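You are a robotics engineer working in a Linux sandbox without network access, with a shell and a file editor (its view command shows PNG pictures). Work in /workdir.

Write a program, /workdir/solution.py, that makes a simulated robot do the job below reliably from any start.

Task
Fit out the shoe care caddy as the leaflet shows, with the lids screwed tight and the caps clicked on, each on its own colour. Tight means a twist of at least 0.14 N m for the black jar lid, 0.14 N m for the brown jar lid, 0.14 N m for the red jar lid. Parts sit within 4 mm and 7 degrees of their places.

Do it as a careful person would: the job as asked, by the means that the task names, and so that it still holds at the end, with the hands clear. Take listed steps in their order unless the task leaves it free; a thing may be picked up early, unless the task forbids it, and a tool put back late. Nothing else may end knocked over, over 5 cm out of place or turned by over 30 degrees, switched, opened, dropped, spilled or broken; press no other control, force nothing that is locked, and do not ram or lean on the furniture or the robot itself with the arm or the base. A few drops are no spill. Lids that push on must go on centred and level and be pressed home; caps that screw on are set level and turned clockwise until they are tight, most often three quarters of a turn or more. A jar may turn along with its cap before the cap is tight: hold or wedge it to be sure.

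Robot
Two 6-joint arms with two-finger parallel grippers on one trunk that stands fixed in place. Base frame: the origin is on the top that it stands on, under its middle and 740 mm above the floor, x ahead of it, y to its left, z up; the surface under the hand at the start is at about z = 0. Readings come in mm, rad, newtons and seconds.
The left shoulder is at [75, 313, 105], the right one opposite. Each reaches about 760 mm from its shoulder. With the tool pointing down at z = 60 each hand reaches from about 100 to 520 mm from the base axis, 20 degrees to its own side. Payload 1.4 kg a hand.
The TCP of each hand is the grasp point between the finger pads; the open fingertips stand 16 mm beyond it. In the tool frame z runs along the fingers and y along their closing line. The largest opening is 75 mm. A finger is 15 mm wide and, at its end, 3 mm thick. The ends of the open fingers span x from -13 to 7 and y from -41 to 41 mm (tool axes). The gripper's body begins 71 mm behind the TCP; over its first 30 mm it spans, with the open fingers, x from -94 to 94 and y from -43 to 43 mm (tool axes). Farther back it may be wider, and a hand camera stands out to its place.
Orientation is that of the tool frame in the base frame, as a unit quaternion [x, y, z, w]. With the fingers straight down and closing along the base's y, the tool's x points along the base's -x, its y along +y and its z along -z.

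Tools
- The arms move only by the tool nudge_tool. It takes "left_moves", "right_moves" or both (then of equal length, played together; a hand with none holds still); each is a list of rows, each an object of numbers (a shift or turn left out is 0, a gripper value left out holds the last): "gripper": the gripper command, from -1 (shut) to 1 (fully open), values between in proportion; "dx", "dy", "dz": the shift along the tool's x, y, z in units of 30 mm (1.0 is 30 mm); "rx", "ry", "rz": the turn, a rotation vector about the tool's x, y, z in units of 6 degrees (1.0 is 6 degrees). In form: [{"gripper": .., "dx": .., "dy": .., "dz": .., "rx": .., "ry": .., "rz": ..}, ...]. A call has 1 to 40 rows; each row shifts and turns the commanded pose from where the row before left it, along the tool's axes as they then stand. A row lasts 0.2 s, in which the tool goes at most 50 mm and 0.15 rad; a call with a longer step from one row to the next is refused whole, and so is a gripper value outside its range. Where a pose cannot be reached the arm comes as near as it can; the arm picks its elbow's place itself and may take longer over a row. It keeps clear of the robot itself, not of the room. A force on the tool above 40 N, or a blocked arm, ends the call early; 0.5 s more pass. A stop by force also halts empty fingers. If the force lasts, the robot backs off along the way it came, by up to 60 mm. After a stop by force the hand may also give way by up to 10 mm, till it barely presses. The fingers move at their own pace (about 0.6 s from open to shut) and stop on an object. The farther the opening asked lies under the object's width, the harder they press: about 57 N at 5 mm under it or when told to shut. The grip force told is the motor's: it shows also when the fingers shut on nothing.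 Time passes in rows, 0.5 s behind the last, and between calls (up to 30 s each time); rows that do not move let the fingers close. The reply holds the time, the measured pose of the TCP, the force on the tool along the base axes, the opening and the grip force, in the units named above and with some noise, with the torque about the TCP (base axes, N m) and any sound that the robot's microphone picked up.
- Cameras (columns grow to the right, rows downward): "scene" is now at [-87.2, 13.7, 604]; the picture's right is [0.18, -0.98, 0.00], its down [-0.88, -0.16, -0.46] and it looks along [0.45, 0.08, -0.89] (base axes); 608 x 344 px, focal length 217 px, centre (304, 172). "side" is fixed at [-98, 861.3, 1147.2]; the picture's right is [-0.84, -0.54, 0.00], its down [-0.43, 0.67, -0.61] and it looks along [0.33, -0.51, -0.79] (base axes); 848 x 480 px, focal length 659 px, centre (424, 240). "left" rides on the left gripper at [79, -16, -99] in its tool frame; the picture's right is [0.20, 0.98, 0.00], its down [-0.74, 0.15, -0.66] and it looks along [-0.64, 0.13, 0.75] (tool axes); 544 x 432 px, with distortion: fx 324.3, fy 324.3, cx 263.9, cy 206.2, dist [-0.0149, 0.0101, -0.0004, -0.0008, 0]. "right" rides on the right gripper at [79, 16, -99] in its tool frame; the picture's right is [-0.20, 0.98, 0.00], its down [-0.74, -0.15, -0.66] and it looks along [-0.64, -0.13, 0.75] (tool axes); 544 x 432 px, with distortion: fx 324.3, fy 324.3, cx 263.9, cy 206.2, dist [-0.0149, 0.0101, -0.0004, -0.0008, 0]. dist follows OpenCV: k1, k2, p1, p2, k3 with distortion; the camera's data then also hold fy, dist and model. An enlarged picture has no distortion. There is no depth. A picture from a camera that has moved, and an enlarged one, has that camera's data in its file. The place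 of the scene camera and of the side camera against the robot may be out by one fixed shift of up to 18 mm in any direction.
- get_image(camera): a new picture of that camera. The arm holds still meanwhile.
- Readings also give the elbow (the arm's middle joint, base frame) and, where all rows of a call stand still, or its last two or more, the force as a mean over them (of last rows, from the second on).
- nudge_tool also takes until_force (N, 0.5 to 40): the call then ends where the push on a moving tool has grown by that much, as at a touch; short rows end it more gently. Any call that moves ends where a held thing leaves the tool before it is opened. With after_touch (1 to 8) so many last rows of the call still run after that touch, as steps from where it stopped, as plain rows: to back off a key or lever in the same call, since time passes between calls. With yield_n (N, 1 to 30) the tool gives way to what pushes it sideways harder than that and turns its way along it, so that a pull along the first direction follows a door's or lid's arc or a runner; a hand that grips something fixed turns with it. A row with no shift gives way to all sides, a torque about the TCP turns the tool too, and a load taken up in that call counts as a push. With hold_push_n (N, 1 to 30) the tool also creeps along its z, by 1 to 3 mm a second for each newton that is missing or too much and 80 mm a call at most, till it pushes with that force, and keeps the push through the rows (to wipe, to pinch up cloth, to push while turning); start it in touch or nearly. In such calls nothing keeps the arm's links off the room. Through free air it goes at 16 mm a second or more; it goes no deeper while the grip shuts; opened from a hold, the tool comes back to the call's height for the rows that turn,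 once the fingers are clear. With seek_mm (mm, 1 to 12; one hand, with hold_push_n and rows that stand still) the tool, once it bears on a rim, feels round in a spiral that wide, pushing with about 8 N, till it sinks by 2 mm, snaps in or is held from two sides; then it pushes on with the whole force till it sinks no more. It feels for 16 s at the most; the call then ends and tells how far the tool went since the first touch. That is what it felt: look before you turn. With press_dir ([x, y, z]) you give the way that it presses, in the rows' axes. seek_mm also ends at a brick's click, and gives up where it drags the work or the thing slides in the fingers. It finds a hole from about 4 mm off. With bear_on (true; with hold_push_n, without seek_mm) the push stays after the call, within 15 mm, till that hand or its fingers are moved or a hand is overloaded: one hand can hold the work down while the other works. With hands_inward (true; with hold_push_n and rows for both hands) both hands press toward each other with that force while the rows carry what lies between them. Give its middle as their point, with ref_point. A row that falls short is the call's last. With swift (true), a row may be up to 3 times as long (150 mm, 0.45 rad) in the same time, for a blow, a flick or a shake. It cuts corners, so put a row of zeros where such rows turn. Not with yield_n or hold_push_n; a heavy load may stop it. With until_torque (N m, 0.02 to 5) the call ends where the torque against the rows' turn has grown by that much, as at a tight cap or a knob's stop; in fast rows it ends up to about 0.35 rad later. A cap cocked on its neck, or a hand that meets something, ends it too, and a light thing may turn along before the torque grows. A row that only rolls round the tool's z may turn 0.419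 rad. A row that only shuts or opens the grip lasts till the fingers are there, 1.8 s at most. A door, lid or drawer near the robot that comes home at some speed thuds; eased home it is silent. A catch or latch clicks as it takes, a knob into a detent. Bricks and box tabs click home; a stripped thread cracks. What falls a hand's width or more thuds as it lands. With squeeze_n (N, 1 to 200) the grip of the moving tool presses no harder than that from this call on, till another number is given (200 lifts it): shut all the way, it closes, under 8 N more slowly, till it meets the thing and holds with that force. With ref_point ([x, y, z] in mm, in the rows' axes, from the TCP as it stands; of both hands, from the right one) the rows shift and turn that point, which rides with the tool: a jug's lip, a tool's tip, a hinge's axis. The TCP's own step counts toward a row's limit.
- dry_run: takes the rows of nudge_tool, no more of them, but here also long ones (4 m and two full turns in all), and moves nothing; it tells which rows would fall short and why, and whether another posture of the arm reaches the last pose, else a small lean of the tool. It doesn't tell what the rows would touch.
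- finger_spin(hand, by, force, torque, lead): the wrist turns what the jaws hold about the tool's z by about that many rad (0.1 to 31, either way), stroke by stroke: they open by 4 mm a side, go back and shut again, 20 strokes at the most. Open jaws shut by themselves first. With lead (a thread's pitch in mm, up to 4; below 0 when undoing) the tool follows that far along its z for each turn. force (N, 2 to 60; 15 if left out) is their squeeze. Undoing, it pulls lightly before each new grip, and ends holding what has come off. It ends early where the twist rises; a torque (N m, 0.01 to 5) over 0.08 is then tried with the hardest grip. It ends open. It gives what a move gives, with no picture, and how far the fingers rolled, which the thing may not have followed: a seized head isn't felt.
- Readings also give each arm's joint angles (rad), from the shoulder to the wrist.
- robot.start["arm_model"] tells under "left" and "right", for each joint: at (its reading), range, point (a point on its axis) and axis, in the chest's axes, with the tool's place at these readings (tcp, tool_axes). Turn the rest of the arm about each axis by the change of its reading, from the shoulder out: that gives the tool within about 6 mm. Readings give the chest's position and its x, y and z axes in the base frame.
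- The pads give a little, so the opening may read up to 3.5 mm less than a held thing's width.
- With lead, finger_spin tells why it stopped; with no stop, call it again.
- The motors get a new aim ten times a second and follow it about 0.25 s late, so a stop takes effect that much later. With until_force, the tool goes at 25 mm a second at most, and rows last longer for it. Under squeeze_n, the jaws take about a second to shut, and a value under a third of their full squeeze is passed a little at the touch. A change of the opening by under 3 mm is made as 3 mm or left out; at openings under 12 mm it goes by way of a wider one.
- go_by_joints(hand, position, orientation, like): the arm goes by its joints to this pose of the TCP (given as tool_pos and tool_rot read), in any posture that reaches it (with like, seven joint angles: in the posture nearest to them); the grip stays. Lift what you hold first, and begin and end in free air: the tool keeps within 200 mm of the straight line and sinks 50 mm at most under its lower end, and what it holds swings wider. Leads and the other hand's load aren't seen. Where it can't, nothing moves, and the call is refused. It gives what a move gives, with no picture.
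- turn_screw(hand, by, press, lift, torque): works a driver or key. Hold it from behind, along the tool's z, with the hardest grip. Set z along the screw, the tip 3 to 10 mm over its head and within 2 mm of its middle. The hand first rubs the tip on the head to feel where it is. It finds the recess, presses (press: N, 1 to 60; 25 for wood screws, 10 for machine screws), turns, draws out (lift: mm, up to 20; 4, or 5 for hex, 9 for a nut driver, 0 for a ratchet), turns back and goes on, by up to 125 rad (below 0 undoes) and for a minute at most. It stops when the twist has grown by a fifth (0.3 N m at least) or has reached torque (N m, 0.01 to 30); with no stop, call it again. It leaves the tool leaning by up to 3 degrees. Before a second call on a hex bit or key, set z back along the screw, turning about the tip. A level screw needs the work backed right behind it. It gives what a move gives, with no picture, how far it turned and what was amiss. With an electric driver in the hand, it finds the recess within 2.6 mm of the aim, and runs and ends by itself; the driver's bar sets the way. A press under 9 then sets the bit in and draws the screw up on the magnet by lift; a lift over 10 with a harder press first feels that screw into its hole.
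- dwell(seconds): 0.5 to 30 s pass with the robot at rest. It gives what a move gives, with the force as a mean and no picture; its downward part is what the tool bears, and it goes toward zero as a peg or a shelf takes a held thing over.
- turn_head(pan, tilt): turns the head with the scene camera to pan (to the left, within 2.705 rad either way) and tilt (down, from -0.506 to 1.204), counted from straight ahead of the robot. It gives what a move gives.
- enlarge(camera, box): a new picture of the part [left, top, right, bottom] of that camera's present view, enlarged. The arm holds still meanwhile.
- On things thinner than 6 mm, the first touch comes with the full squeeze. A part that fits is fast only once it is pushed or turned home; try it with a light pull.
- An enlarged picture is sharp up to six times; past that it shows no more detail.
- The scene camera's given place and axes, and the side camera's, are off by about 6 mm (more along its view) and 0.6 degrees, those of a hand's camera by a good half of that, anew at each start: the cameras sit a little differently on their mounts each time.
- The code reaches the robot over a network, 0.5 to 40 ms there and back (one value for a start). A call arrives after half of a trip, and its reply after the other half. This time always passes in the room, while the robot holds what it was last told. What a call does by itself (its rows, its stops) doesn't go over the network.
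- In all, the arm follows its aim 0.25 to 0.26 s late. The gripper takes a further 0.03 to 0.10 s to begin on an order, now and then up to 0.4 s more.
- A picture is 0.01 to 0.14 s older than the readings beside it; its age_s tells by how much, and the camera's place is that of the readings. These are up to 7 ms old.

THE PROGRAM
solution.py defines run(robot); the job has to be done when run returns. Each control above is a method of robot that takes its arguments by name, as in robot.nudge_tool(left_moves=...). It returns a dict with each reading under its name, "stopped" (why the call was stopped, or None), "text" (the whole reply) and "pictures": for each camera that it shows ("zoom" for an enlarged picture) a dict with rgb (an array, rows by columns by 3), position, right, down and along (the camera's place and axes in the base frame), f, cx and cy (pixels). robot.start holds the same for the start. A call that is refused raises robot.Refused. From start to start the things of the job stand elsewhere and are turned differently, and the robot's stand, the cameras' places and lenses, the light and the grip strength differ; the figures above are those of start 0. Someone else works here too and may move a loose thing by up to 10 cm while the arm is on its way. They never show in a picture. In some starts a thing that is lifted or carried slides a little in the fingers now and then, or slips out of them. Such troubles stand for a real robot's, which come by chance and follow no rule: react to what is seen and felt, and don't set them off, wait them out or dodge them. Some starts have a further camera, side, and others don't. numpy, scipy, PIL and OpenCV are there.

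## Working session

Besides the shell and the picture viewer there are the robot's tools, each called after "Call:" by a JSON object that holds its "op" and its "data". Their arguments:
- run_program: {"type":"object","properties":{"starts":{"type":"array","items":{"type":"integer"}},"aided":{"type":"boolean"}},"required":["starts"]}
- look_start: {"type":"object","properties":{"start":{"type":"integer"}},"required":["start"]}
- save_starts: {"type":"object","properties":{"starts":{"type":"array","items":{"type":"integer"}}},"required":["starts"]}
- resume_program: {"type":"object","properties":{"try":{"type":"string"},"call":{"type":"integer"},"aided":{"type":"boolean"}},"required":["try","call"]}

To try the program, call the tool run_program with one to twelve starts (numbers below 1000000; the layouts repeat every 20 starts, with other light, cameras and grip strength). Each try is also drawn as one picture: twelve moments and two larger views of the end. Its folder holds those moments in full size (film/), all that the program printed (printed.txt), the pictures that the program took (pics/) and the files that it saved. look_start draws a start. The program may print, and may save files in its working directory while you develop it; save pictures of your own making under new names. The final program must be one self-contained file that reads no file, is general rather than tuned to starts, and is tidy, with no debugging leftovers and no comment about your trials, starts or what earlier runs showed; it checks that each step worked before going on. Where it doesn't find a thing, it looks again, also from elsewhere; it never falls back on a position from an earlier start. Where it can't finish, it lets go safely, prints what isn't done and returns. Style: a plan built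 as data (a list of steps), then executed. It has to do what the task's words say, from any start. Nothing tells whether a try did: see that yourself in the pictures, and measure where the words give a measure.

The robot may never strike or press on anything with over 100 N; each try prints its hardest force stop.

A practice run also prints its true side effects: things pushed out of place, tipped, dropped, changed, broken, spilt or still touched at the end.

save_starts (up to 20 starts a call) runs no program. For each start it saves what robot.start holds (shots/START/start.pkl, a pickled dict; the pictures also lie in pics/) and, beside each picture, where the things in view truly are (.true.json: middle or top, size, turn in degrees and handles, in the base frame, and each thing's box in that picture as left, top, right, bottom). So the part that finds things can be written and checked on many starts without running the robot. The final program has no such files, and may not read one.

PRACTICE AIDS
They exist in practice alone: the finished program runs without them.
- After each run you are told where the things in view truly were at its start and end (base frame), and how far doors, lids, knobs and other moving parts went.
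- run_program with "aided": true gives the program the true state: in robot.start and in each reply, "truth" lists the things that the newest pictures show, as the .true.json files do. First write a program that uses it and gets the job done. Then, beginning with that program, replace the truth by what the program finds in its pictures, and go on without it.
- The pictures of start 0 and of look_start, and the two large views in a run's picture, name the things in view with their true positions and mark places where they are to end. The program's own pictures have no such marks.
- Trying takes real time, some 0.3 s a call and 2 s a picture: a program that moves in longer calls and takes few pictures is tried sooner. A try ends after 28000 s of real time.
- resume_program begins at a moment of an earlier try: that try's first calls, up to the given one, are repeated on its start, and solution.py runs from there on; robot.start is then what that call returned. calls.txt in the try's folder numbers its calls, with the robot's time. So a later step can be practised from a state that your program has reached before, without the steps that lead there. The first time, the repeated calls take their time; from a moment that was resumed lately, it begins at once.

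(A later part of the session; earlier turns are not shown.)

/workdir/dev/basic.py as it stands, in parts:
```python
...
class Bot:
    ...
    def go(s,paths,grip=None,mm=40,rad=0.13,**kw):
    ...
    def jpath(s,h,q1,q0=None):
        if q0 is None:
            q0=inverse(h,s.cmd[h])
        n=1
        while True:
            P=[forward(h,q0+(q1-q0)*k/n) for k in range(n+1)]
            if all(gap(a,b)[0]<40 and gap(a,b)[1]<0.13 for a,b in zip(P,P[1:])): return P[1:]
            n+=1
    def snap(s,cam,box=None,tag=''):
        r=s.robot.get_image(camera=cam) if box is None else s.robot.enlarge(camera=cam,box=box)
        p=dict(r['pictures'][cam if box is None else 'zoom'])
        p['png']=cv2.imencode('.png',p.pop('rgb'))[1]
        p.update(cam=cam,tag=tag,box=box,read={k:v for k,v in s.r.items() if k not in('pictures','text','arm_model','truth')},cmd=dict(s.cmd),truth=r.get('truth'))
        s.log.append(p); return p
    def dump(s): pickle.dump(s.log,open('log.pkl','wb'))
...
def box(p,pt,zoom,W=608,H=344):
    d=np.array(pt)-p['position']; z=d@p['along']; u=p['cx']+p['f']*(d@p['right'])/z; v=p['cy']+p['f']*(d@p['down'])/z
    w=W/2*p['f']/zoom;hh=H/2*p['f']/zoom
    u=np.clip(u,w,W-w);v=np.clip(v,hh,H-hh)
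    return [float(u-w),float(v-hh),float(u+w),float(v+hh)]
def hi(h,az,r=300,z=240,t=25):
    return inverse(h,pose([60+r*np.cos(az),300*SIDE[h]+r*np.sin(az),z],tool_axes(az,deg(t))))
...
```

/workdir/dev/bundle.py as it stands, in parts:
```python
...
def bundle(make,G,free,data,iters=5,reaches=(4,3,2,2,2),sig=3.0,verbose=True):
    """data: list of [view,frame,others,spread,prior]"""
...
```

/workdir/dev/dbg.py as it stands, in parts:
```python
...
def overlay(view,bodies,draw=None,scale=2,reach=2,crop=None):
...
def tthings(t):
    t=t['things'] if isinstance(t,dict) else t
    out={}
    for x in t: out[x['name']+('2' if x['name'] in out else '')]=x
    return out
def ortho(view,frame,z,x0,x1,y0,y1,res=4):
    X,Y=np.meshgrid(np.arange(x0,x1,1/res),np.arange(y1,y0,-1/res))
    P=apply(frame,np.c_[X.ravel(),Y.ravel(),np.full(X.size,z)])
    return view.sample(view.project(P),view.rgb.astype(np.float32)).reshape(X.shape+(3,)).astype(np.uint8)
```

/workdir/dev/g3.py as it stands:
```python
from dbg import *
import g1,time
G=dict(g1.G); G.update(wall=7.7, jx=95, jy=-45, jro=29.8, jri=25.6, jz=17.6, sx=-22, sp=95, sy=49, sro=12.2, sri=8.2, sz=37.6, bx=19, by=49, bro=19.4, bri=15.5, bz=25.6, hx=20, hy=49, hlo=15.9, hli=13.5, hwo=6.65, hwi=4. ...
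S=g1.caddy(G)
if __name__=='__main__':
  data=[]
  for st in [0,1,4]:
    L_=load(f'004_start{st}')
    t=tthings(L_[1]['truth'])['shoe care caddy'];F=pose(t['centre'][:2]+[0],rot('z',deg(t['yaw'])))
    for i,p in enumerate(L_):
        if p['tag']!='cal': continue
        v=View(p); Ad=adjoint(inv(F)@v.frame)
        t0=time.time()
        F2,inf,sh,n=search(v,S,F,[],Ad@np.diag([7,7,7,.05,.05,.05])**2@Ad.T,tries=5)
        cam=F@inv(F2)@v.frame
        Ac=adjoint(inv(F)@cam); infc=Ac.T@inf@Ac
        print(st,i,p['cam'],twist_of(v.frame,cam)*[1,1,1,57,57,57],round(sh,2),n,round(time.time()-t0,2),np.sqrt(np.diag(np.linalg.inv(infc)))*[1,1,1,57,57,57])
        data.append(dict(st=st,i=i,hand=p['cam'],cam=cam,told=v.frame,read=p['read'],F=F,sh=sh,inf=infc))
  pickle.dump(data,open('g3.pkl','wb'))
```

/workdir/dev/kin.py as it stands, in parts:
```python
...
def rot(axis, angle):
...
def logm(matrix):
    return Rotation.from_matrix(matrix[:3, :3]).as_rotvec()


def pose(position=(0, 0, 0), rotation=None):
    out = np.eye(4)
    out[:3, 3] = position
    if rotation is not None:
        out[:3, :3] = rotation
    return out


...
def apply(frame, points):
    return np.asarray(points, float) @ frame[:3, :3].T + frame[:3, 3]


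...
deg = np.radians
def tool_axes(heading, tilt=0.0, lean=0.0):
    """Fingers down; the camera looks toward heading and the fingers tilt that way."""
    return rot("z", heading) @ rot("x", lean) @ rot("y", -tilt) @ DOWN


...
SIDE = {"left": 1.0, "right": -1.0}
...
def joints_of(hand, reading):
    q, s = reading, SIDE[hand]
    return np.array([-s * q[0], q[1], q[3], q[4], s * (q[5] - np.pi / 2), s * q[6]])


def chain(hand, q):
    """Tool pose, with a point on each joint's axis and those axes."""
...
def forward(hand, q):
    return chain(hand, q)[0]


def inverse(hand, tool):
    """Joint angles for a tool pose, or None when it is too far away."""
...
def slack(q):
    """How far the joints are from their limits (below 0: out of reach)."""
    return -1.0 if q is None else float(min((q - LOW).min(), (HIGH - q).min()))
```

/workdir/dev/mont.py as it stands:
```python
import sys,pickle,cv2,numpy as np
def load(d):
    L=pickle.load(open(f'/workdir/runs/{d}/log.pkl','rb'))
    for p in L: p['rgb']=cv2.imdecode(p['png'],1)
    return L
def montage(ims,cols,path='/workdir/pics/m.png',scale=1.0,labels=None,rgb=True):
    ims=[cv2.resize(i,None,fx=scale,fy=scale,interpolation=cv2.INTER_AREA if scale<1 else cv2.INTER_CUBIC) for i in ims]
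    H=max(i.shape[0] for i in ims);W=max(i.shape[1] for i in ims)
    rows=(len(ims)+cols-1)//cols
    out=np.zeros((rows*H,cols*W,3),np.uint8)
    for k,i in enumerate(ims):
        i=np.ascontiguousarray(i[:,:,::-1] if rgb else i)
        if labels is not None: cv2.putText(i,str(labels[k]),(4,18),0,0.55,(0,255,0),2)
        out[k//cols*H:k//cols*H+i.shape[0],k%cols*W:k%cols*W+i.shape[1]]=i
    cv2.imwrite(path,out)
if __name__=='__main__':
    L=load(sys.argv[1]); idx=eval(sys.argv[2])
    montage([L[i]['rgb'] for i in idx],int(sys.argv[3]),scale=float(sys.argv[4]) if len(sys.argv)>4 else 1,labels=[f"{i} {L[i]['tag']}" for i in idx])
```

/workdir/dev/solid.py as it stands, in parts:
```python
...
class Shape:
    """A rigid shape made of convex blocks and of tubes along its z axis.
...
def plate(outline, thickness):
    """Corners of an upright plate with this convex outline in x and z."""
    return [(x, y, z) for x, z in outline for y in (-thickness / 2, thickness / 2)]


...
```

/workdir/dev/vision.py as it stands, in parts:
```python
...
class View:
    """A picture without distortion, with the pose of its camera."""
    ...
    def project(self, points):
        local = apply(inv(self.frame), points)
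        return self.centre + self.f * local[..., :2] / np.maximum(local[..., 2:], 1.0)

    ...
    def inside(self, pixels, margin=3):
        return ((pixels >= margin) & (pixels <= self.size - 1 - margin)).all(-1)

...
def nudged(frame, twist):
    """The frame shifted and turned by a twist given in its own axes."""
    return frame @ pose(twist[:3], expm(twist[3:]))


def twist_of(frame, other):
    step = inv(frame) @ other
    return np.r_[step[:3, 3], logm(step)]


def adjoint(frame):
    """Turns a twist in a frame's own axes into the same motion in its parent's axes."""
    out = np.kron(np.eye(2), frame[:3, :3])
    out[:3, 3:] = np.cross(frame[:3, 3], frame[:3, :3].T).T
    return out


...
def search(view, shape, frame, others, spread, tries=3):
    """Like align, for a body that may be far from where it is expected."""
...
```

```bash
cd /workdir/dev; export OMP_NUM_THREADS=1 OPENBLAS_NUM_THREADS=1; cat > g4.py <<'E'
from dbg import *
from scipy.optimize import least_squares
D=pickle.load(open('g3.pkl','rb'))
def tool(d): 
    h=d['hand'];return pose(d['read'][h+'_tool_pos'],Rotation.from_quat(d['read'][h+'_tool_rot']).as_matrix())
MOUNT={}
for h in SIDE:
    M=[inv(forward(h,joints_of(h,d['read'][h+'_joint angles'])))@d['told'] for d in D if d['hand']==h]
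    MOUNT[h]=pose(np.mean([m[:3,3] for m in M],0),Rotation.from_matrix([m[:3,:3] for m in M]).mean().as_matrix())
    print(h,MOUNT[h][:3,3],np.std([m[:3,3] for m in M],0),logm(MOUNT[h]).round(5).tolist())
def grav(h,q):
    T,P,A=chain(h,q)
    ms=[(1,(P[1]+P[2])/2,1.3),(2,(P[2]+P[3])/2,1.0),(3,(P[3]+P[4])/2,0.45),(5,apply(T,[-35,0,-110]),0.9)]
    return np.array([sum(m*9.81e-3*np.cross(c-P[j],[0,0,-1])@A[j] for k,c,m in ms if k>=j) for j in range(6)])
for d in D:
    h=d['hand']; d['q']=inverse(h,d['told']@inv(MOUNT[h])); d['g']=grav(h,d['q'])
for mode in ['off','off+mount','off+mount+grav']:
  print(mode)
  for st in [0,1,4]:
    DD=[d for d in D if d['st']==st]
    def res(x,full=False):
        out=[]
        for d in DD:
            k=0 if d['hand']=='left' else 1; p=x[3+18*k:21+18*k]
            q=d['q']+p[:6]*0.03+(p[12:]*d['g']*0.003 if 'grav' in mode else 0)
            cam=nudged(forward(d['hand'],q)@MOUNT[d['hand']],p[6:12]*[2,2,2,.005,.005,.005]*('mount' in mode))
            meas=nudged(d['F'],[x[0]*.5,x[1]*.5,0,0,0,x[2]*.005])@inv(d['F'])@d['cam']
            c=pose([0,0,200]); out.append(twist_of(cam@c,meas@c)*[1,1,1,57,57,57])
        out=np.array(out)
        return out if full else np.r_[(out/[.5,.5,.5,.15,.15,.15]).ravel(),x]
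    r=least_squares(res,np.zeros(39)); e=res(r.x,True)
    print(st,'rms',e.std(0),'caddy',r.x[:3]*[.5,.5,.29])
    for k in range(2):
        p=r.x[3+18*k:21+18*k]; print('    off',np.degrees(p[:6]*.03),'mount',p[6:12]*[2,2,2,.29,.29,.29],'grav deg/Nm',np.degrees(p[12:]*.003))
E
python3 g4.py
```

```text
left [  78.32  -16.71 -100.  ] [1.03 1.12 0.29] [-0.59889, -0.48795, 1.30383]
right [ 79.    16.45 -98.96] [0.22 0.3  0.31] [-0.51443, -0.63212, 1.68998]
off
0 rms [1.72 1.24 1.46 0.22 0.19 0.15] caddy [-0.16  3.03 -0.64]
    off [-0.    0.89 -0.83  2.5   0.9   0.82] mount [-0. -0.  0. -0.  0.  0.] grav deg/Nm [ 0. -0.  0.  0.  0.  0.]
    off [ 0.53  3.24 -2.78  3.82 -2.66  6.36] mount [0. 0. 0. 0. 0. 0.] grav deg/Nm [0. 0. 0. 0. 0. 0.]
1 rms [1.94 1.58 2.37 0.24 0.34 0.34] caddy [-1.47  0.88 -0.62]
    off [-1.42  0.08  1.08 -2.44  2.03  0.72] mount [ 0. -0. -0. -0. -0. -0.] grav deg/Nm [-0. -0. -0. -0.  0.  0.]
    off [ 0.8   2.33 -2.74  2.   -2.26  3.74] mount [0. 0. 0. 0. 0. 0.] grav deg/Nm [0. 0. 0. 0. 0. 0.]
4 rms [1.54 1.83 1.23 0.17 0.18 0.14] caddy [ 4.22 -0.93  0.97]
    off [ 1.7   0.91  0.87  1.89  0.33 -0.15] mount [ 0. -0.  0. -0.  0.  0.] grav deg/Nm [0. 0. 0. 0. 0. 0.]
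    off [-0.52  1.12 -1.07  2.77 -0.4   0.5 ] mount [0. 0. 0. 0. 0. 0.] grav deg/Nm [0. 0. 0. 0. 0. 0.]
off+mount
0 rms [1.13 0.99 0.6  0.2  0.14 0.14] caddy [-0.17  2.05 -0.31]
    off [ 0.59  0.64 -0.09  1.88  0.72  0.74] mount [-4.25  1.68 -1.1   0.13  0.09  0.3 ] grav deg/Nm [ 0. -0. -0. -0. -0. -0.]
    off [-0.01  2.79 -1.37  2.37 -2.68  6.95] mount [ 2.57  2.41 -3.37  0.53  0.26 -0.19] grav deg/Nm [0. 0. 0. 0. 0. 0.]
1 rms [0.85 0.69 1.12 0.16 0.14 0.22] caddy [-1.23  1.09 -0.05]
    off [-1.63 -0.11  1.05 -2.2   1.99  1.5 ] mount [-0.94  0.63  2.64 -0.1   0.21  0.18] grav deg/Nm [-0. -0. -0.  0.  0.  0.]
    off [ 0.16  1.65 -1.3   0.94 -1.96  4.53] mount [ 5.73  0.39 -3.3   0.08 -0.08 -0.59] grav deg/Nm [0. 0. 0. 0. 0. 0.]
4 rms [1.15 1.49 0.72 0.14 0.14 0.12] caddy [ 3.64 -0.02  0.97]
    off [1.42 0.88 0.52 2.24 0.14 0.08] mount [ 0.83  0.06  2.55 -0.01  0.35  0.24] grav deg/Nm [ 0.  0.  0. -0. -0. -0.]
    off [-0.45  1.28 -0.93  2.53 -0.41  0.51] mount [-1.92  0.65 -2.   -0.07 -0.06  0.04] grav deg/Nm [0. 0. 0. 0. 0. 0.]
off+mount+grav
0 rms [1.14 0.87 0.59 0.19 0.15 0.13] caddy [-0.36  1.55 -0.32]
    off [ 0.64  1.36 -0.82  2.1   0.65  0.68] mount [-4.28  1.03 -0.84  0.05  0.12  0.33] grav deg/Nm [-0.   -0.07  0.07  0.15  0.09 -0.  ]
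    off [-0.07  3.49 -1.18  2.54 -2.68  7.  ] mount [ 2.5   2.24 -3.37  0.51  0.27 -0.18] grav deg/Nm [-0.   -0.06 -0.1  -0.08  0.02  0.  ]
1 rms [0.75 0.54 0.98 0.15 0.12 0.2 ] caddy [-0.96  0.68 -0.01]
    off [-1.63 -0.69  0.99 -2.18  2.03  1.54] mount [-0.89  0.71  2.79 -0.05  0.19  0.16] grav deg/Nm [-0.    0.08  0.04  0.07  0.05  0.  ]
    off [ 0.26  1.28 -4.05  1.19 -1.94  4.48] mount [ 5.6  -0.4  -2.37  0.05 -0.12 -0.61] grav deg/Nm [ 0.    0.06  0.5   0.29 -0.04  0.  ]
4 rms [1.14 1.3  0.83 0.12 0.15 0.1 ] caddy [3.61 0.32 0.96]
    off [ 1.33  1.37 -0.24  2.29  0.18  0.16] mount [ 0.93 -0.11  2.61 -0.03  0.34  0.22] grav deg/Nm [-0.   -0.1   0.14 -0.02 -0.05 -0.  ]
    off [-0.46  0.37 -1.92  2.35 -0.45  0.5 ] mount [-1.87  0.85 -1.99 -0.04 -0.02  0.07] grav deg/Nm [-0.    0.09  0.27  0.19  0.   -0.  ]
```

```bash
cd /workdir/dev; export OMP_NUM_THREADS=1 OPENBLAS_NUM_THREADS=1; cat > g5.py <<'E'
from dbg import *
from scipy.optimize import least_squares
D=pickle.load(open('g3.pkl','rb'))
def tool(r,h): return pose(r[h+'_tool_pos'],Rotation.from_quat(r[h+'_tool_rot']).as_matrix())
MOUNT={}
for h in SIDE:
    M=[inv(tool(d['read'],h))@d['told'] for d in D if d['hand']==h]
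    MOUNT[h]=pose(np.mean([m[:3,3] for m in M],0),Rotation.from_matrix([m[:3,:3] for m in M]).mean().as_matrix())
    print(h,MOUNT[h][:3,3],np.std([m[:3,3] for m in M],0),logm(MOUNT[h]).round(5).tolist())
print(np.array([ (inv(tool(d['read'],'left'))@d['told'])[:3,3] for d in D if d['hand']=='left'][:8]))
def grav(h,q):
    T,P,A=chain(h,q)
    ms=[(1,(P[1]+P[2])/2,1.3),(2,(P[2]+P[3])/2,1.0),(3,(P[3]+P[4])/2,0.45),(5,apply(T,[-35,0,-110]),0.9)]
    return np.array([sum(m*9.81e-3*np.cross(c-P[j],[0,0,-1])@A[j] for k,c,m in ms if k>=j) for j in range(6)])
Ls={st:load(f'004_start{st}') for st in (0,1,4)}
for d in D:
    h=d['hand']; d['q']=inverse(h,tool(d['read'],h)); d['g']=grav(h,d['q'])
    d['dq']=d['q']-inverse(h,tool(Ls[d['st']][d['i']-1]['read'],h))
    d['lag']=inverse(h,Ls[d['st']][d['i']]['cmd'][h])-d['q']
for mode in ['off+mount','off+mount+grav','off+mount+grav+back','off+mount+grav+back+sg']:
    print(mode)
    def res(x,full=False):
        out=[];gl=x[81:]
        for d in D:
            y=x[27*[0,1,4].index(d['st']):][:27]
            k=0 if d['hand']=='left' else 1; p=y[3+12*k:15+12*k]
            q=d['q']+p[:6]*0.04+(gl[:6]*d['g']*0.01 if 'grav' in mode else 0)+(gl[6:12]*np.sign(d['dq'])*.005 if 'back' in mode else 0)+(gl[12:18]*np.tanh(d['g']/0.1)*.005 if 'sg' in mode else 0)
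            cam=nudged(forward(d['hand'],q)@MOUNT[d['hand']],p[6:12]*[2,2,2,.005,.005,.005])
            meas=nudged(d['F'],[y[0]*.5,y[1]*.5,0,0,0,y[2]*.005])@inv(d['F'])@d['cam']
            c=pose([0,0,200]); a=cam@c;b=meas@c; out.append(np.r_[b[:3,3]-a[:3,3],57*logm(b[:3,:3]@a[:3,:3].T)])
        out=np.array(out)
        return out if full else np.r_[(out/[.5,.5,.5,.15,.15,.15]).ravel(),x]
    r=least_squares(res,np.zeros(99),max_nfev=8); e=res(r.x,True)
    print('rms',e.std(0),'grav',np.degrees(r.x[81:87]*.01),'back',np.degrees(r.x[87:93]*.005),'sg',np.degrees(r.x[93:]*.005))
for s in range(3):
    y=r.x[27*s:]
    print('caddy',y[:3]*[.5,.5,.29])
    for k in range(2):
        p=y[3+12*k:15+12*k]; print('    off',np.degrees(p[:6]*.04),'mount',p[6:12]*[2,2,2,.29,.29,.29],'rms',e[14*s+7*k:][:7].std(0))
E
python3 g5.py
```

```text
left [ 78.31 -16.65 -99.87] [0.99 1.16 0.3 ] [-0.59897, -0.48817, 1.30398]
right [ 79.09  16.43 -98.92] [0.28 0.26 0.16] [-0.51452, -0.63244, 1.6899]
[[  78.6   -18.44  -99.38]
 [  77.42  -17.01  -99.72]
 [  77.62  -17.56  -99.76]
 [  77.19  -16.1   -99.71]
 [  78.49  -17.98 -100.34]
 [  79.53  -18.03 -100.43]
 [  77.58  -17.49  -99.28]
 [  78.37  -15.48  -99.82]]
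off+mount
rms [0.89 1.1  1.11 0.16 0.17 0.16] grav [0. 0. 0. 0. 0. 0.] back [0. 0. 0. 0. 0. 0.] sg [0. 0. 0. 0. 0. 0.]
off+mount+grav
rms [0.84 1.1  1.04 0.15 0.15 0.16] grav [ 0.    0.02  0.46  0.32  0.41 -0.  ] back [0. 0. 0. 0. 0. 0.] sg [0. 0. 0. 0. 0. 0.]
off+mount+grav+back
rms [0.73 0.94 1.02 0.15 0.15 0.17] grav [-0.    0.03  0.46  0.36  0.23  0.  ] back [-0.11 -0.05 -0.03  0.04 -0.06 -0.04] sg [0. 0. 0. 0. 0. 0.]
off+mount+grav+back+sg
rms [0.71 0.93 1.02 0.14 0.14 0.17] grav [ 0.    0.03  0.51 -0.09 -0.48  0.  ] back [-0.11 -0.05 -0.02  0.05 -0.05 -0.04] sg [-0.    0.1  -0.25  0.16  0.13  0.  ]
caddy [ 0.08  1.76 -0.21]
    off [ 0.52  0.71 -3.04  2.28  0.69  0.94] mount [-4.04  0.27 -0.61 -0.01  0.17  0.37] rms [0.55 0.64 1.02 0.16 0.2  0.14]
    off [ 0.11  2.33 -3.43  2.3  -2.73  7.07] mount [ 2.33  2.56 -2.14  0.44  0.24 -0.08] rms [0.59 0.59 1.19 0.08 0.15 0.16]
caddy [-1.79  0.97 -0.09]
    off [-1.51 -0.51 -1.39 -1.64  1.83  1.32] mount [-0.35 -1.68  3.75 -0.12  0.22  0.18] rms [0.74 0.45 1.09 0.16 0.12 0.11]
    off [ 0.08  1.54 -3.45  0.89 -1.92  4.61] mount [ 5.57  1.21 -3.89 -0.07 -0.13 -0.55] rms [0.77 0.62 0.83 0.17 0.1  0.29]
caddy [ 3.74 -0.46  1.04]
    off [ 1.4   0.97 -1.75  2.06  0.08  0.11] mount [ 1.33  0.23  2.01 -0.07  0.37  0.24] rms [0.47 1.85 1.08 0.09 0.07 0.11]
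    off [-0.39  1.14 -3.18  2.36 -0.44  0.52] mount [-1.92  0.96 -2.45 -0.13 -0.    0.1 ] rms [0.89 0.65 0.86 0.14 0.12 0.15]
```

```bash
cd /workdir/dev; export OMP_NUM_THREADS=1 OPENBLAS_NUM_THREADS=1; cat > g6.py <<'E'
from dbg import *
import g3
def headcal(L):
    p=L[1];v=View(p);T=tthings(p['truth']);t=T['shoe care caddy']
    F=pose(t['centre'][:2]+[0],rot('z',deg(t['yaw']))); Ad=adjoint(inv(F)@v.frame)
    F2,inf,sh,n=search(v,g3.S,F,[],Ad@np.diag([15,15,15,.007,.007,.007])**2@Ad.T)
    for p in L: T.update(tthings(p['truth']))
    return F@inv(F2)@v.frame,T
def grid(im,x0,z1,res):
    im=im.copy()
    for x in range(-200,200,10):
        u=int((x-x0)*res)
        if 0<=u<im.shape[1]: im[::4,u]=(0,255,255) if x%50 else (255,0,255)
    for z in range(-200,200,10):
        u=int((z1-z)*res)
        if 0<=u<im.shape[0]: im[u,::4]=(0,255,255) if z%50 else (255,0,255)
    return im
if __name__=='__main__':
    L=load('005_start8'); cam,T=headcal(L)
    def front(name,idx,w,h,off=0):
        t=T[name]; v=View(L[idx],cam)
        F=pose(t['centre'][:2]+[8],rot('z',deg(t['yaw']))@rot('x',np.pi/2))
        return grid(ortho(v,F,off,-w,w,-10,h,5),-w,h,5)
    a=front('handle panel',11,150,125,3); b=front('slotted divider',12,100,125,3); c=front('shoe horn',13,40,125,2)
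    def side(name,idx,w,h):
        t=T[name]; v=View(L[idx],cam); d=np.array(t['centre'])-cam[:3,3]
        F=pose(t['centre'][:2]+[8],rot('z',np.arctan2(d[1],d[0])-np.pi/2)@rot('x',np.pi/2))
        return grid(ortho(v,F,0,-w,w,-10,h,5),-w,h,5)
    row=np.hstack([b,c,side('brown dauber',13,22,125),side('white cleaner bottle',7,22,125)])
    montage([a,row],1)
E
python3 g6.py
```

```text
(no output)
```

View /workdir/pics/m.png

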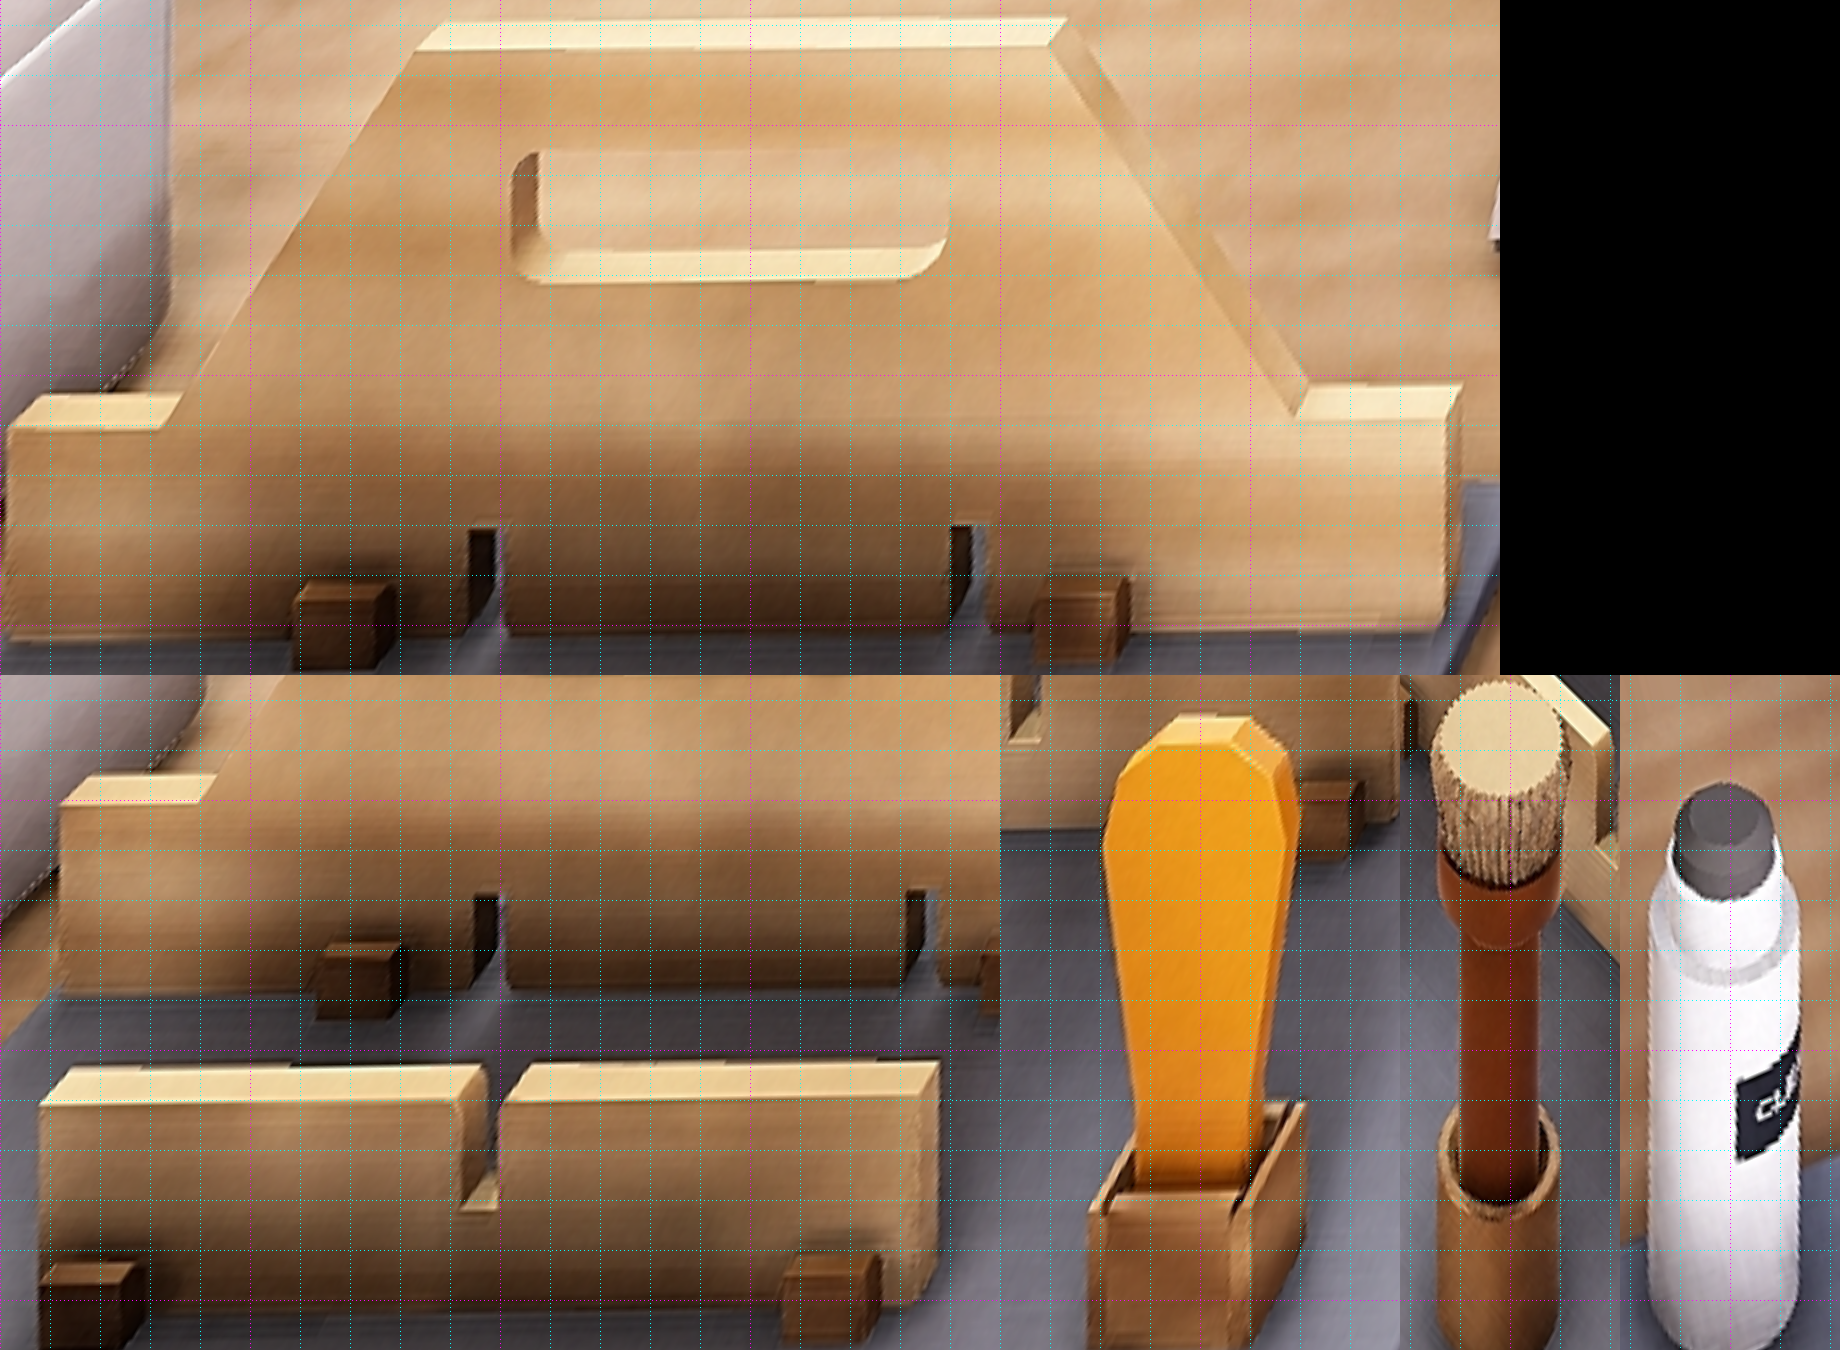

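```bash
cd /workdir; cat > solution.py <<'E'
import sys
sys.path.insert(0,'/workdir/dev')
from basic import *
def run(robot):
    b=Bot(robot)
    P={}
    for h in SIDE:
        q0=inverse(h,b.cmd[h]); q1=hi(h,q0[0]); q2=hi(h,0,r=330,z=300,t=50)
        P[h]=b.jpath(h,q1)+b.jpath(h,q2,q1)
    b.go(P)
    for g in (1,0.4,-0.2,-0.84,-1):
        b.r=robot.nudge_tool(left_moves=[dict(gripper=g)],right_moves=[dict(gripper=g)])
        print(g,b.r['clock'],b.r['left_grip_width'],b.r['right_grip_width'],b.r['right_finger_force'])
        for h in SIDE: b.snap(h,tag=f'g{g}')
    b.r=robot.nudge_tool(left_moves=[dict(gripper=1)],right_moves=[dict(gripper=1)])
    b.snap('right',tag='full'); b.snap('right',[136,108,408,324],tag='zoom')
    b.r=robot.turn_head(pan=0.0,tilt=0.7)
    p=b.snap('scene',tag='wide')
    for roll in (0,-90,90):
        T=pose([270,-40,250],tool_axes(deg(50),deg(28))@rot('z',deg(roll)))
        q=inverse('right',T); print(q,slack(q))
        b.go({'right':b.jpath('right',q)})
        b.snap('scene',box(p,apply(T,[-10,0,-60]),560),tag='grip')
    b.dump()
E
cd dev; cat > g7.py <<'E'
from bundle import *
import g6
PALE=((245,222,170),(205,160,105))
def divider(g):
    n,d,L,H,t=g['n'],g['d'],g['L'],g['H'],g['t']
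    return Shape([(box(-L,-n,-t,t,0,H),PALE),(box(n,L,-t,t,0,H),PALE),(box(-n,n,-t,t,0,d),PALE)],step=3)
def panel(g):
    n,d,L,H,t,x,sh,top,hx,h0,h1,Z=[g[k] for k in 'n d L H t x sh top hx h0 h1 Z'.split()]
    at=lambda z: sh+(top-sh)*(z-H)/(Z-H)
    B=[box(-L,-x-n,-t,t,0,H),box(x+n,L,-t,t,0,H),box(n-x,x-n,-t,t,0,H),box(-x-n,n-x,-t,t,d,H),box(x-n,x+n,-t,t,d,H),
       plate([(-sh,H),(sh,H),(at(h0),h0),(-at(h0),h0)],2*t),plate([(-top,Z),(top,Z),(at(h1),h1),(-at(h1),h1)],2*t)]
    B+=[plate([(s*hx,h0),(s*hx,h1),(s*at(h1),h1),(s*at(h0),h0)],2*t) for s in (-1,1)]
    return Shape([(b,PALE) for b in B],step=4)
def horn(g):
    OR=((250,200,70),(240,155,25)); sym=lambda o:[(s*x,z) for x,z in o for s in(-1,1)]
    return Shape([(plate(sym([(g['x0'],0),(g['x1'],g['z1'])]),2*g['t']),OR),(plate(sym([(g['x1'],g['z1']),(g['x2'],g['z2']),(g['x3'],g['z3']),(g['x4'],g['Z'])]),2*g['t']),OR)],step=3)
COL=dict(red=(185,35,42),brown=(160,85,42),black=(38,36,42),white=(228,222,226),blue=(35,90,175))
def dauber(c):
    return lambda g: Shape(tubes=[(0,0,0,g['r0'],0,g['z1'],COL[c]),(0,0,0,g['r1'],g['z1'],g['z2'],COL[c]),(0,0,0,g['r2'],g['z2'],102,((238,210,160),(180,145,105))),(0,0,0,g['r3'],102,112,((238,210,160),(180,145,105)))],step=3)
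def jar(c):
    return lambda g: Shape(tubes=[(0,0,0,g['r0'],0,g['z1'],COL[c]),(0,0,g['r2'],g['r1'],g['z1'],g['Z'],((240,232,230),(230,222,220))),(0,0,0,g['r2'],g['z1'],g['z2'],COL[c])],step=3)
def lid(c):
    return lambda g: Shape(tubes=[(0,0,0,g['r0'],0,g['Z'],COL[c])],step=3)
def bottle(c):
    return lambda g: Shape(tubes=[(0,0,0,g['r0'],0,g['z1'],(COL[c],COL[c])),(0,0,0,g['r1'],g['z1'],g['z2'],(COL[c],COL[c])),(0,0,0,g['r2'],g['z2'],g['Z'],(100,95,95))],step=3)
MAT=Shape([(box(-2000,2000,-2000,2000,0,8),(120,118,130))],step=1000)
if __name__=='__main__':
  runs={}
  for st in [0,2,3,4,5,7,8,9]:
    L=load(f'005_start{st}'); runs[st]=(L,)+g6.headcal(L)
  def data(name,make,G):
    D=[];S=make(G)
    for st,(L,cam,T) in runs.items():
        t=T[name]
        if t['tilt']>1: continue
        F=pose(t['centre'][:2]+[8],rot('z',deg(t['yaw'])))
        for p in L[5:15]:
            v=View(p,cam)
            if not v.inside(v.project(apply(F,box(*np.c_[S.low,S.high].ravel()))),-10).all(): continue
            sp=np.diag([4,4,1.5,.005,.005,.01])**2
            F2,_,sh,n=search(v,S,F,[(MAT,np.eye(4))],sp)
            if sh>0.25: D.append([v,F2,[(MAT,np.eye(4))],sp,F])
            break
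    return D
  ims=[]
  for name,make,G,fix in [('slotted divider',divider,dict(n=3.7,d=21,L=86,H=42,t=3),'L H'),
     ('handle panel',panel,dict(n=3.7,d=21,L=141,H=42,t=3,x=47.5,sh=112,top=62,hx=43,h0=70,h1=95,Z=116),'L Z'),
     ('shoe horn',horn,dict(x0=11,x1=11.5,z1=40,x2=18,z2=88,x3=15,z3=104,x4=6,Z=112,t=2),'x0 Z'),
     ('black dauber',dauber('black'),dict(r0=7.7,z1=80,r1=12,z2=92,r2=12,r3=13.3),''),
     ('red dauber',dauber('red'),dict(r0=7.7,z1=80,r1=12,z2=92,r2=12,r3=13.3),''),
     ('red polish jar',jar('red'),dict(r0=25,z1=35,r1=22.5,r2=20,Z=46,z2=45.5),'Z'),
     ('black polish jar',jar('black'),dict(r0=25,z1=35,r1=22.5,r2=20,Z=46,z2=45.5),'Z'),
     ('red jar lid',lid('red'),dict(r0=26,Z=15),''),
     ('blue gloss bottle',bottle('blue'),dict(r0=15,z1=76,r1=11.5,z2=87,r2=9,Z=94),''),
     ('white cleaner bottle',bottle('white'),dict(r0=15,z1=76,r1=11.5,z2=87,r2=9,Z=94),'')]:
    D=data(name,make,G); print(name,len(D))
    if not D: continue
    G=bundle(make,G,[k for k in G if k not in fix.split()],D,verbose=False); S=make(G); v,F=D[-1][:2]
    px=v.project(apply(F,box(*np.c_[S.low,S.high].ravel()))); lo=np.maximum(px.min(0)-5,0);hi=px.max(0)+5
    ims.append(overlay(v,[(S,F),(MAT,np.eye(4))],draw=[0],scale=min(450/(hi-lo)[0],380/(hi-lo)[1]),crop=[*lo,*hi]))
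  montage(ims,4)
E
OMP_NUM_THREADS=1 python3 g7.py
```

```text
slotted divider 8
n=3.94, d=19.82(±0.2), t=3.02
handle panel 8
n=3.57, d=21.45(±0.4), H=41.94, t=3.09, x=47.21, sh=111.19, top=61.98, hx=42.84(±0.2), h0=70.03, h1=95.84
shoe horn 8
x1=10.81, z1=40.09(±1.2), x2=17.67, z2=91.78(±0.6), x3=14.99, z3=104.99(±0.2), x4=6.99(±0.3), t=1.96
black dauber 8
r0=7.71, z1=81.86(±0.3), r1=11.79, z2=93.61, r2=11.72, r3=13.03
red dauber 8
r0=7.60, z1=83.63(±0.3), r1=12.16, z2=95.18, r2=11.98, r3=12.02
red polish jar 8
r0=24.87, z1=33.68, r1=21.91, r2=19.24, z2=46.45
black polish jar 8
r0=24.88, z1=33.24, r1=21.87, r2=19.29, z2=46.13
red jar lid 8
r0=26.25, Z=13.84(±0.2)
blue gloss bottle 7
r0=14.57, z1=74.55(±0.5), r1=11.46, z2=86.08(±0.4), r2=9.96, Z=91.13(±0.4)
white cleaner bottle 7
r0=15.16, z1=72.61(±0.4), r1=11.70, z2=84.83(±0.4), r2=9.99, Z=89.99(±0.3)
```

Call:
{"op": "run_program", "data": {"starts": [8]}}

```text
start 8: the program ran to its end; ended at 22 s after 27 calls; force stops 0; side effects: none; picture: runs/006_start8/film.png
truly, at the start (base frame, mm): shoe care caddy middle [295.0, 131.0, 25.0], turned 0.0 degrees; slotted divider middle [387.0, 433.0, 29.0], turned -90.0 degrees; slotted divider middle [332.0, 433.0, 29.0], turned -90.0 degrees; handle panel middle [442.0, 433.0, 66.0], turned -90.0 degrees; black dauber middle [265.0, 468.0, 64.0], turned -90.0 degrees; brown dauber middle [265.0, 398.0, 64.0], turned -90.0 degrees; red dauber middle [265.0, 538.0, 64.0], turned -90.0 degrees; shoe horn middle [265.0, 333.0, 64.0], turned -90.0 degrees; black polish jar middle [331.0, -113.0, 31.0], turned -91.0 degrees; brown polish jar middle [335.0, -210.0, 31.0], turned 16.0 degrees; red polish jar middle [325.0, -293.0, 31.0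], turned 109.0 degrees; white cleaner bottle middle [433.0, -219.0, 55.0], turned -35.0 degrees; blue gloss bottle middle [412.0, -287.0, 55.0], turned -91.0 degrees; black jar lid middle [246.0, -194.0, 16.0], turned -91.0 degrees; brown jar lid middle [231.0, -292.0, 16.0], turned -177.0 degrees; red jar lid middle [248.0, -111.0, 16.0], turned -91.0 degrees
truly, at the end (base frame, mm): shoe care caddy middle [295.0, 131.0, 25.0], turned 0.0 degrees; slotted divider middle [387.0, 433.0, 29.0], turned -90.0 degrees; slotted divider middle [332.0, 433.0, 29.0], turned -90.0 degrees; handle panel middle [442.0, 433.0, 66.0], turned -90.0 degrees; black dauber middle [265.0, 468.0, 64.0], turned -90.0 degrees; brown dauber middle [265.0, 398.0, 64.0], turned -90.0 degrees; red dauber middle [265.0, 538.0, 64.0], turned -90.0 degrees; shoe horn middle [265.0, 333.0, 64.0], turned -90.0 degrees; black polish jar middle [331.0, -113.0, 31.0], turned -91.0 degrees; brown polish jar middle [335.0, -210.0, 31.0], turned 16.0 degrees; red polish jar middle [325.0, -293.0, 31.0], turned 109.0 degrees; white cleaner bottle middle [433.0, -219.0, 55.0], turned -35.0 degrees; blue gloss bottle middle [412.0, -287.0, 55.0], turned -91.0 degrees; black jar lid middle [246.0, -194.0, 16.0], turned -91.0 degrees; brown jar lid middle [231.0, -292.0, 16.0], turned -177.0 degrees; red jar lid middle [248.0, -111.0, 16.0], turned -91.0 degrees
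1 4.2 75.0 75.0 0.0
0.4 5.2 53.0 53.0 0.1
-0.2 6.2 30.0 30.0 0.1
-0.84 7.2 6.0 6.0 0.1
-1 8.1 0.0 0.0 40.3
[ 0.89  0.06  1.28  1.31 -0.01 -0.02] 0.2077701190772343
[ 1.07 -0.1   1.53  1.24 -0.09  1.4 ] 0.2848730622534359
[ 0.73 -0.11  1.54  1.23  0.07 -1.44] 0.28766689339463203
```

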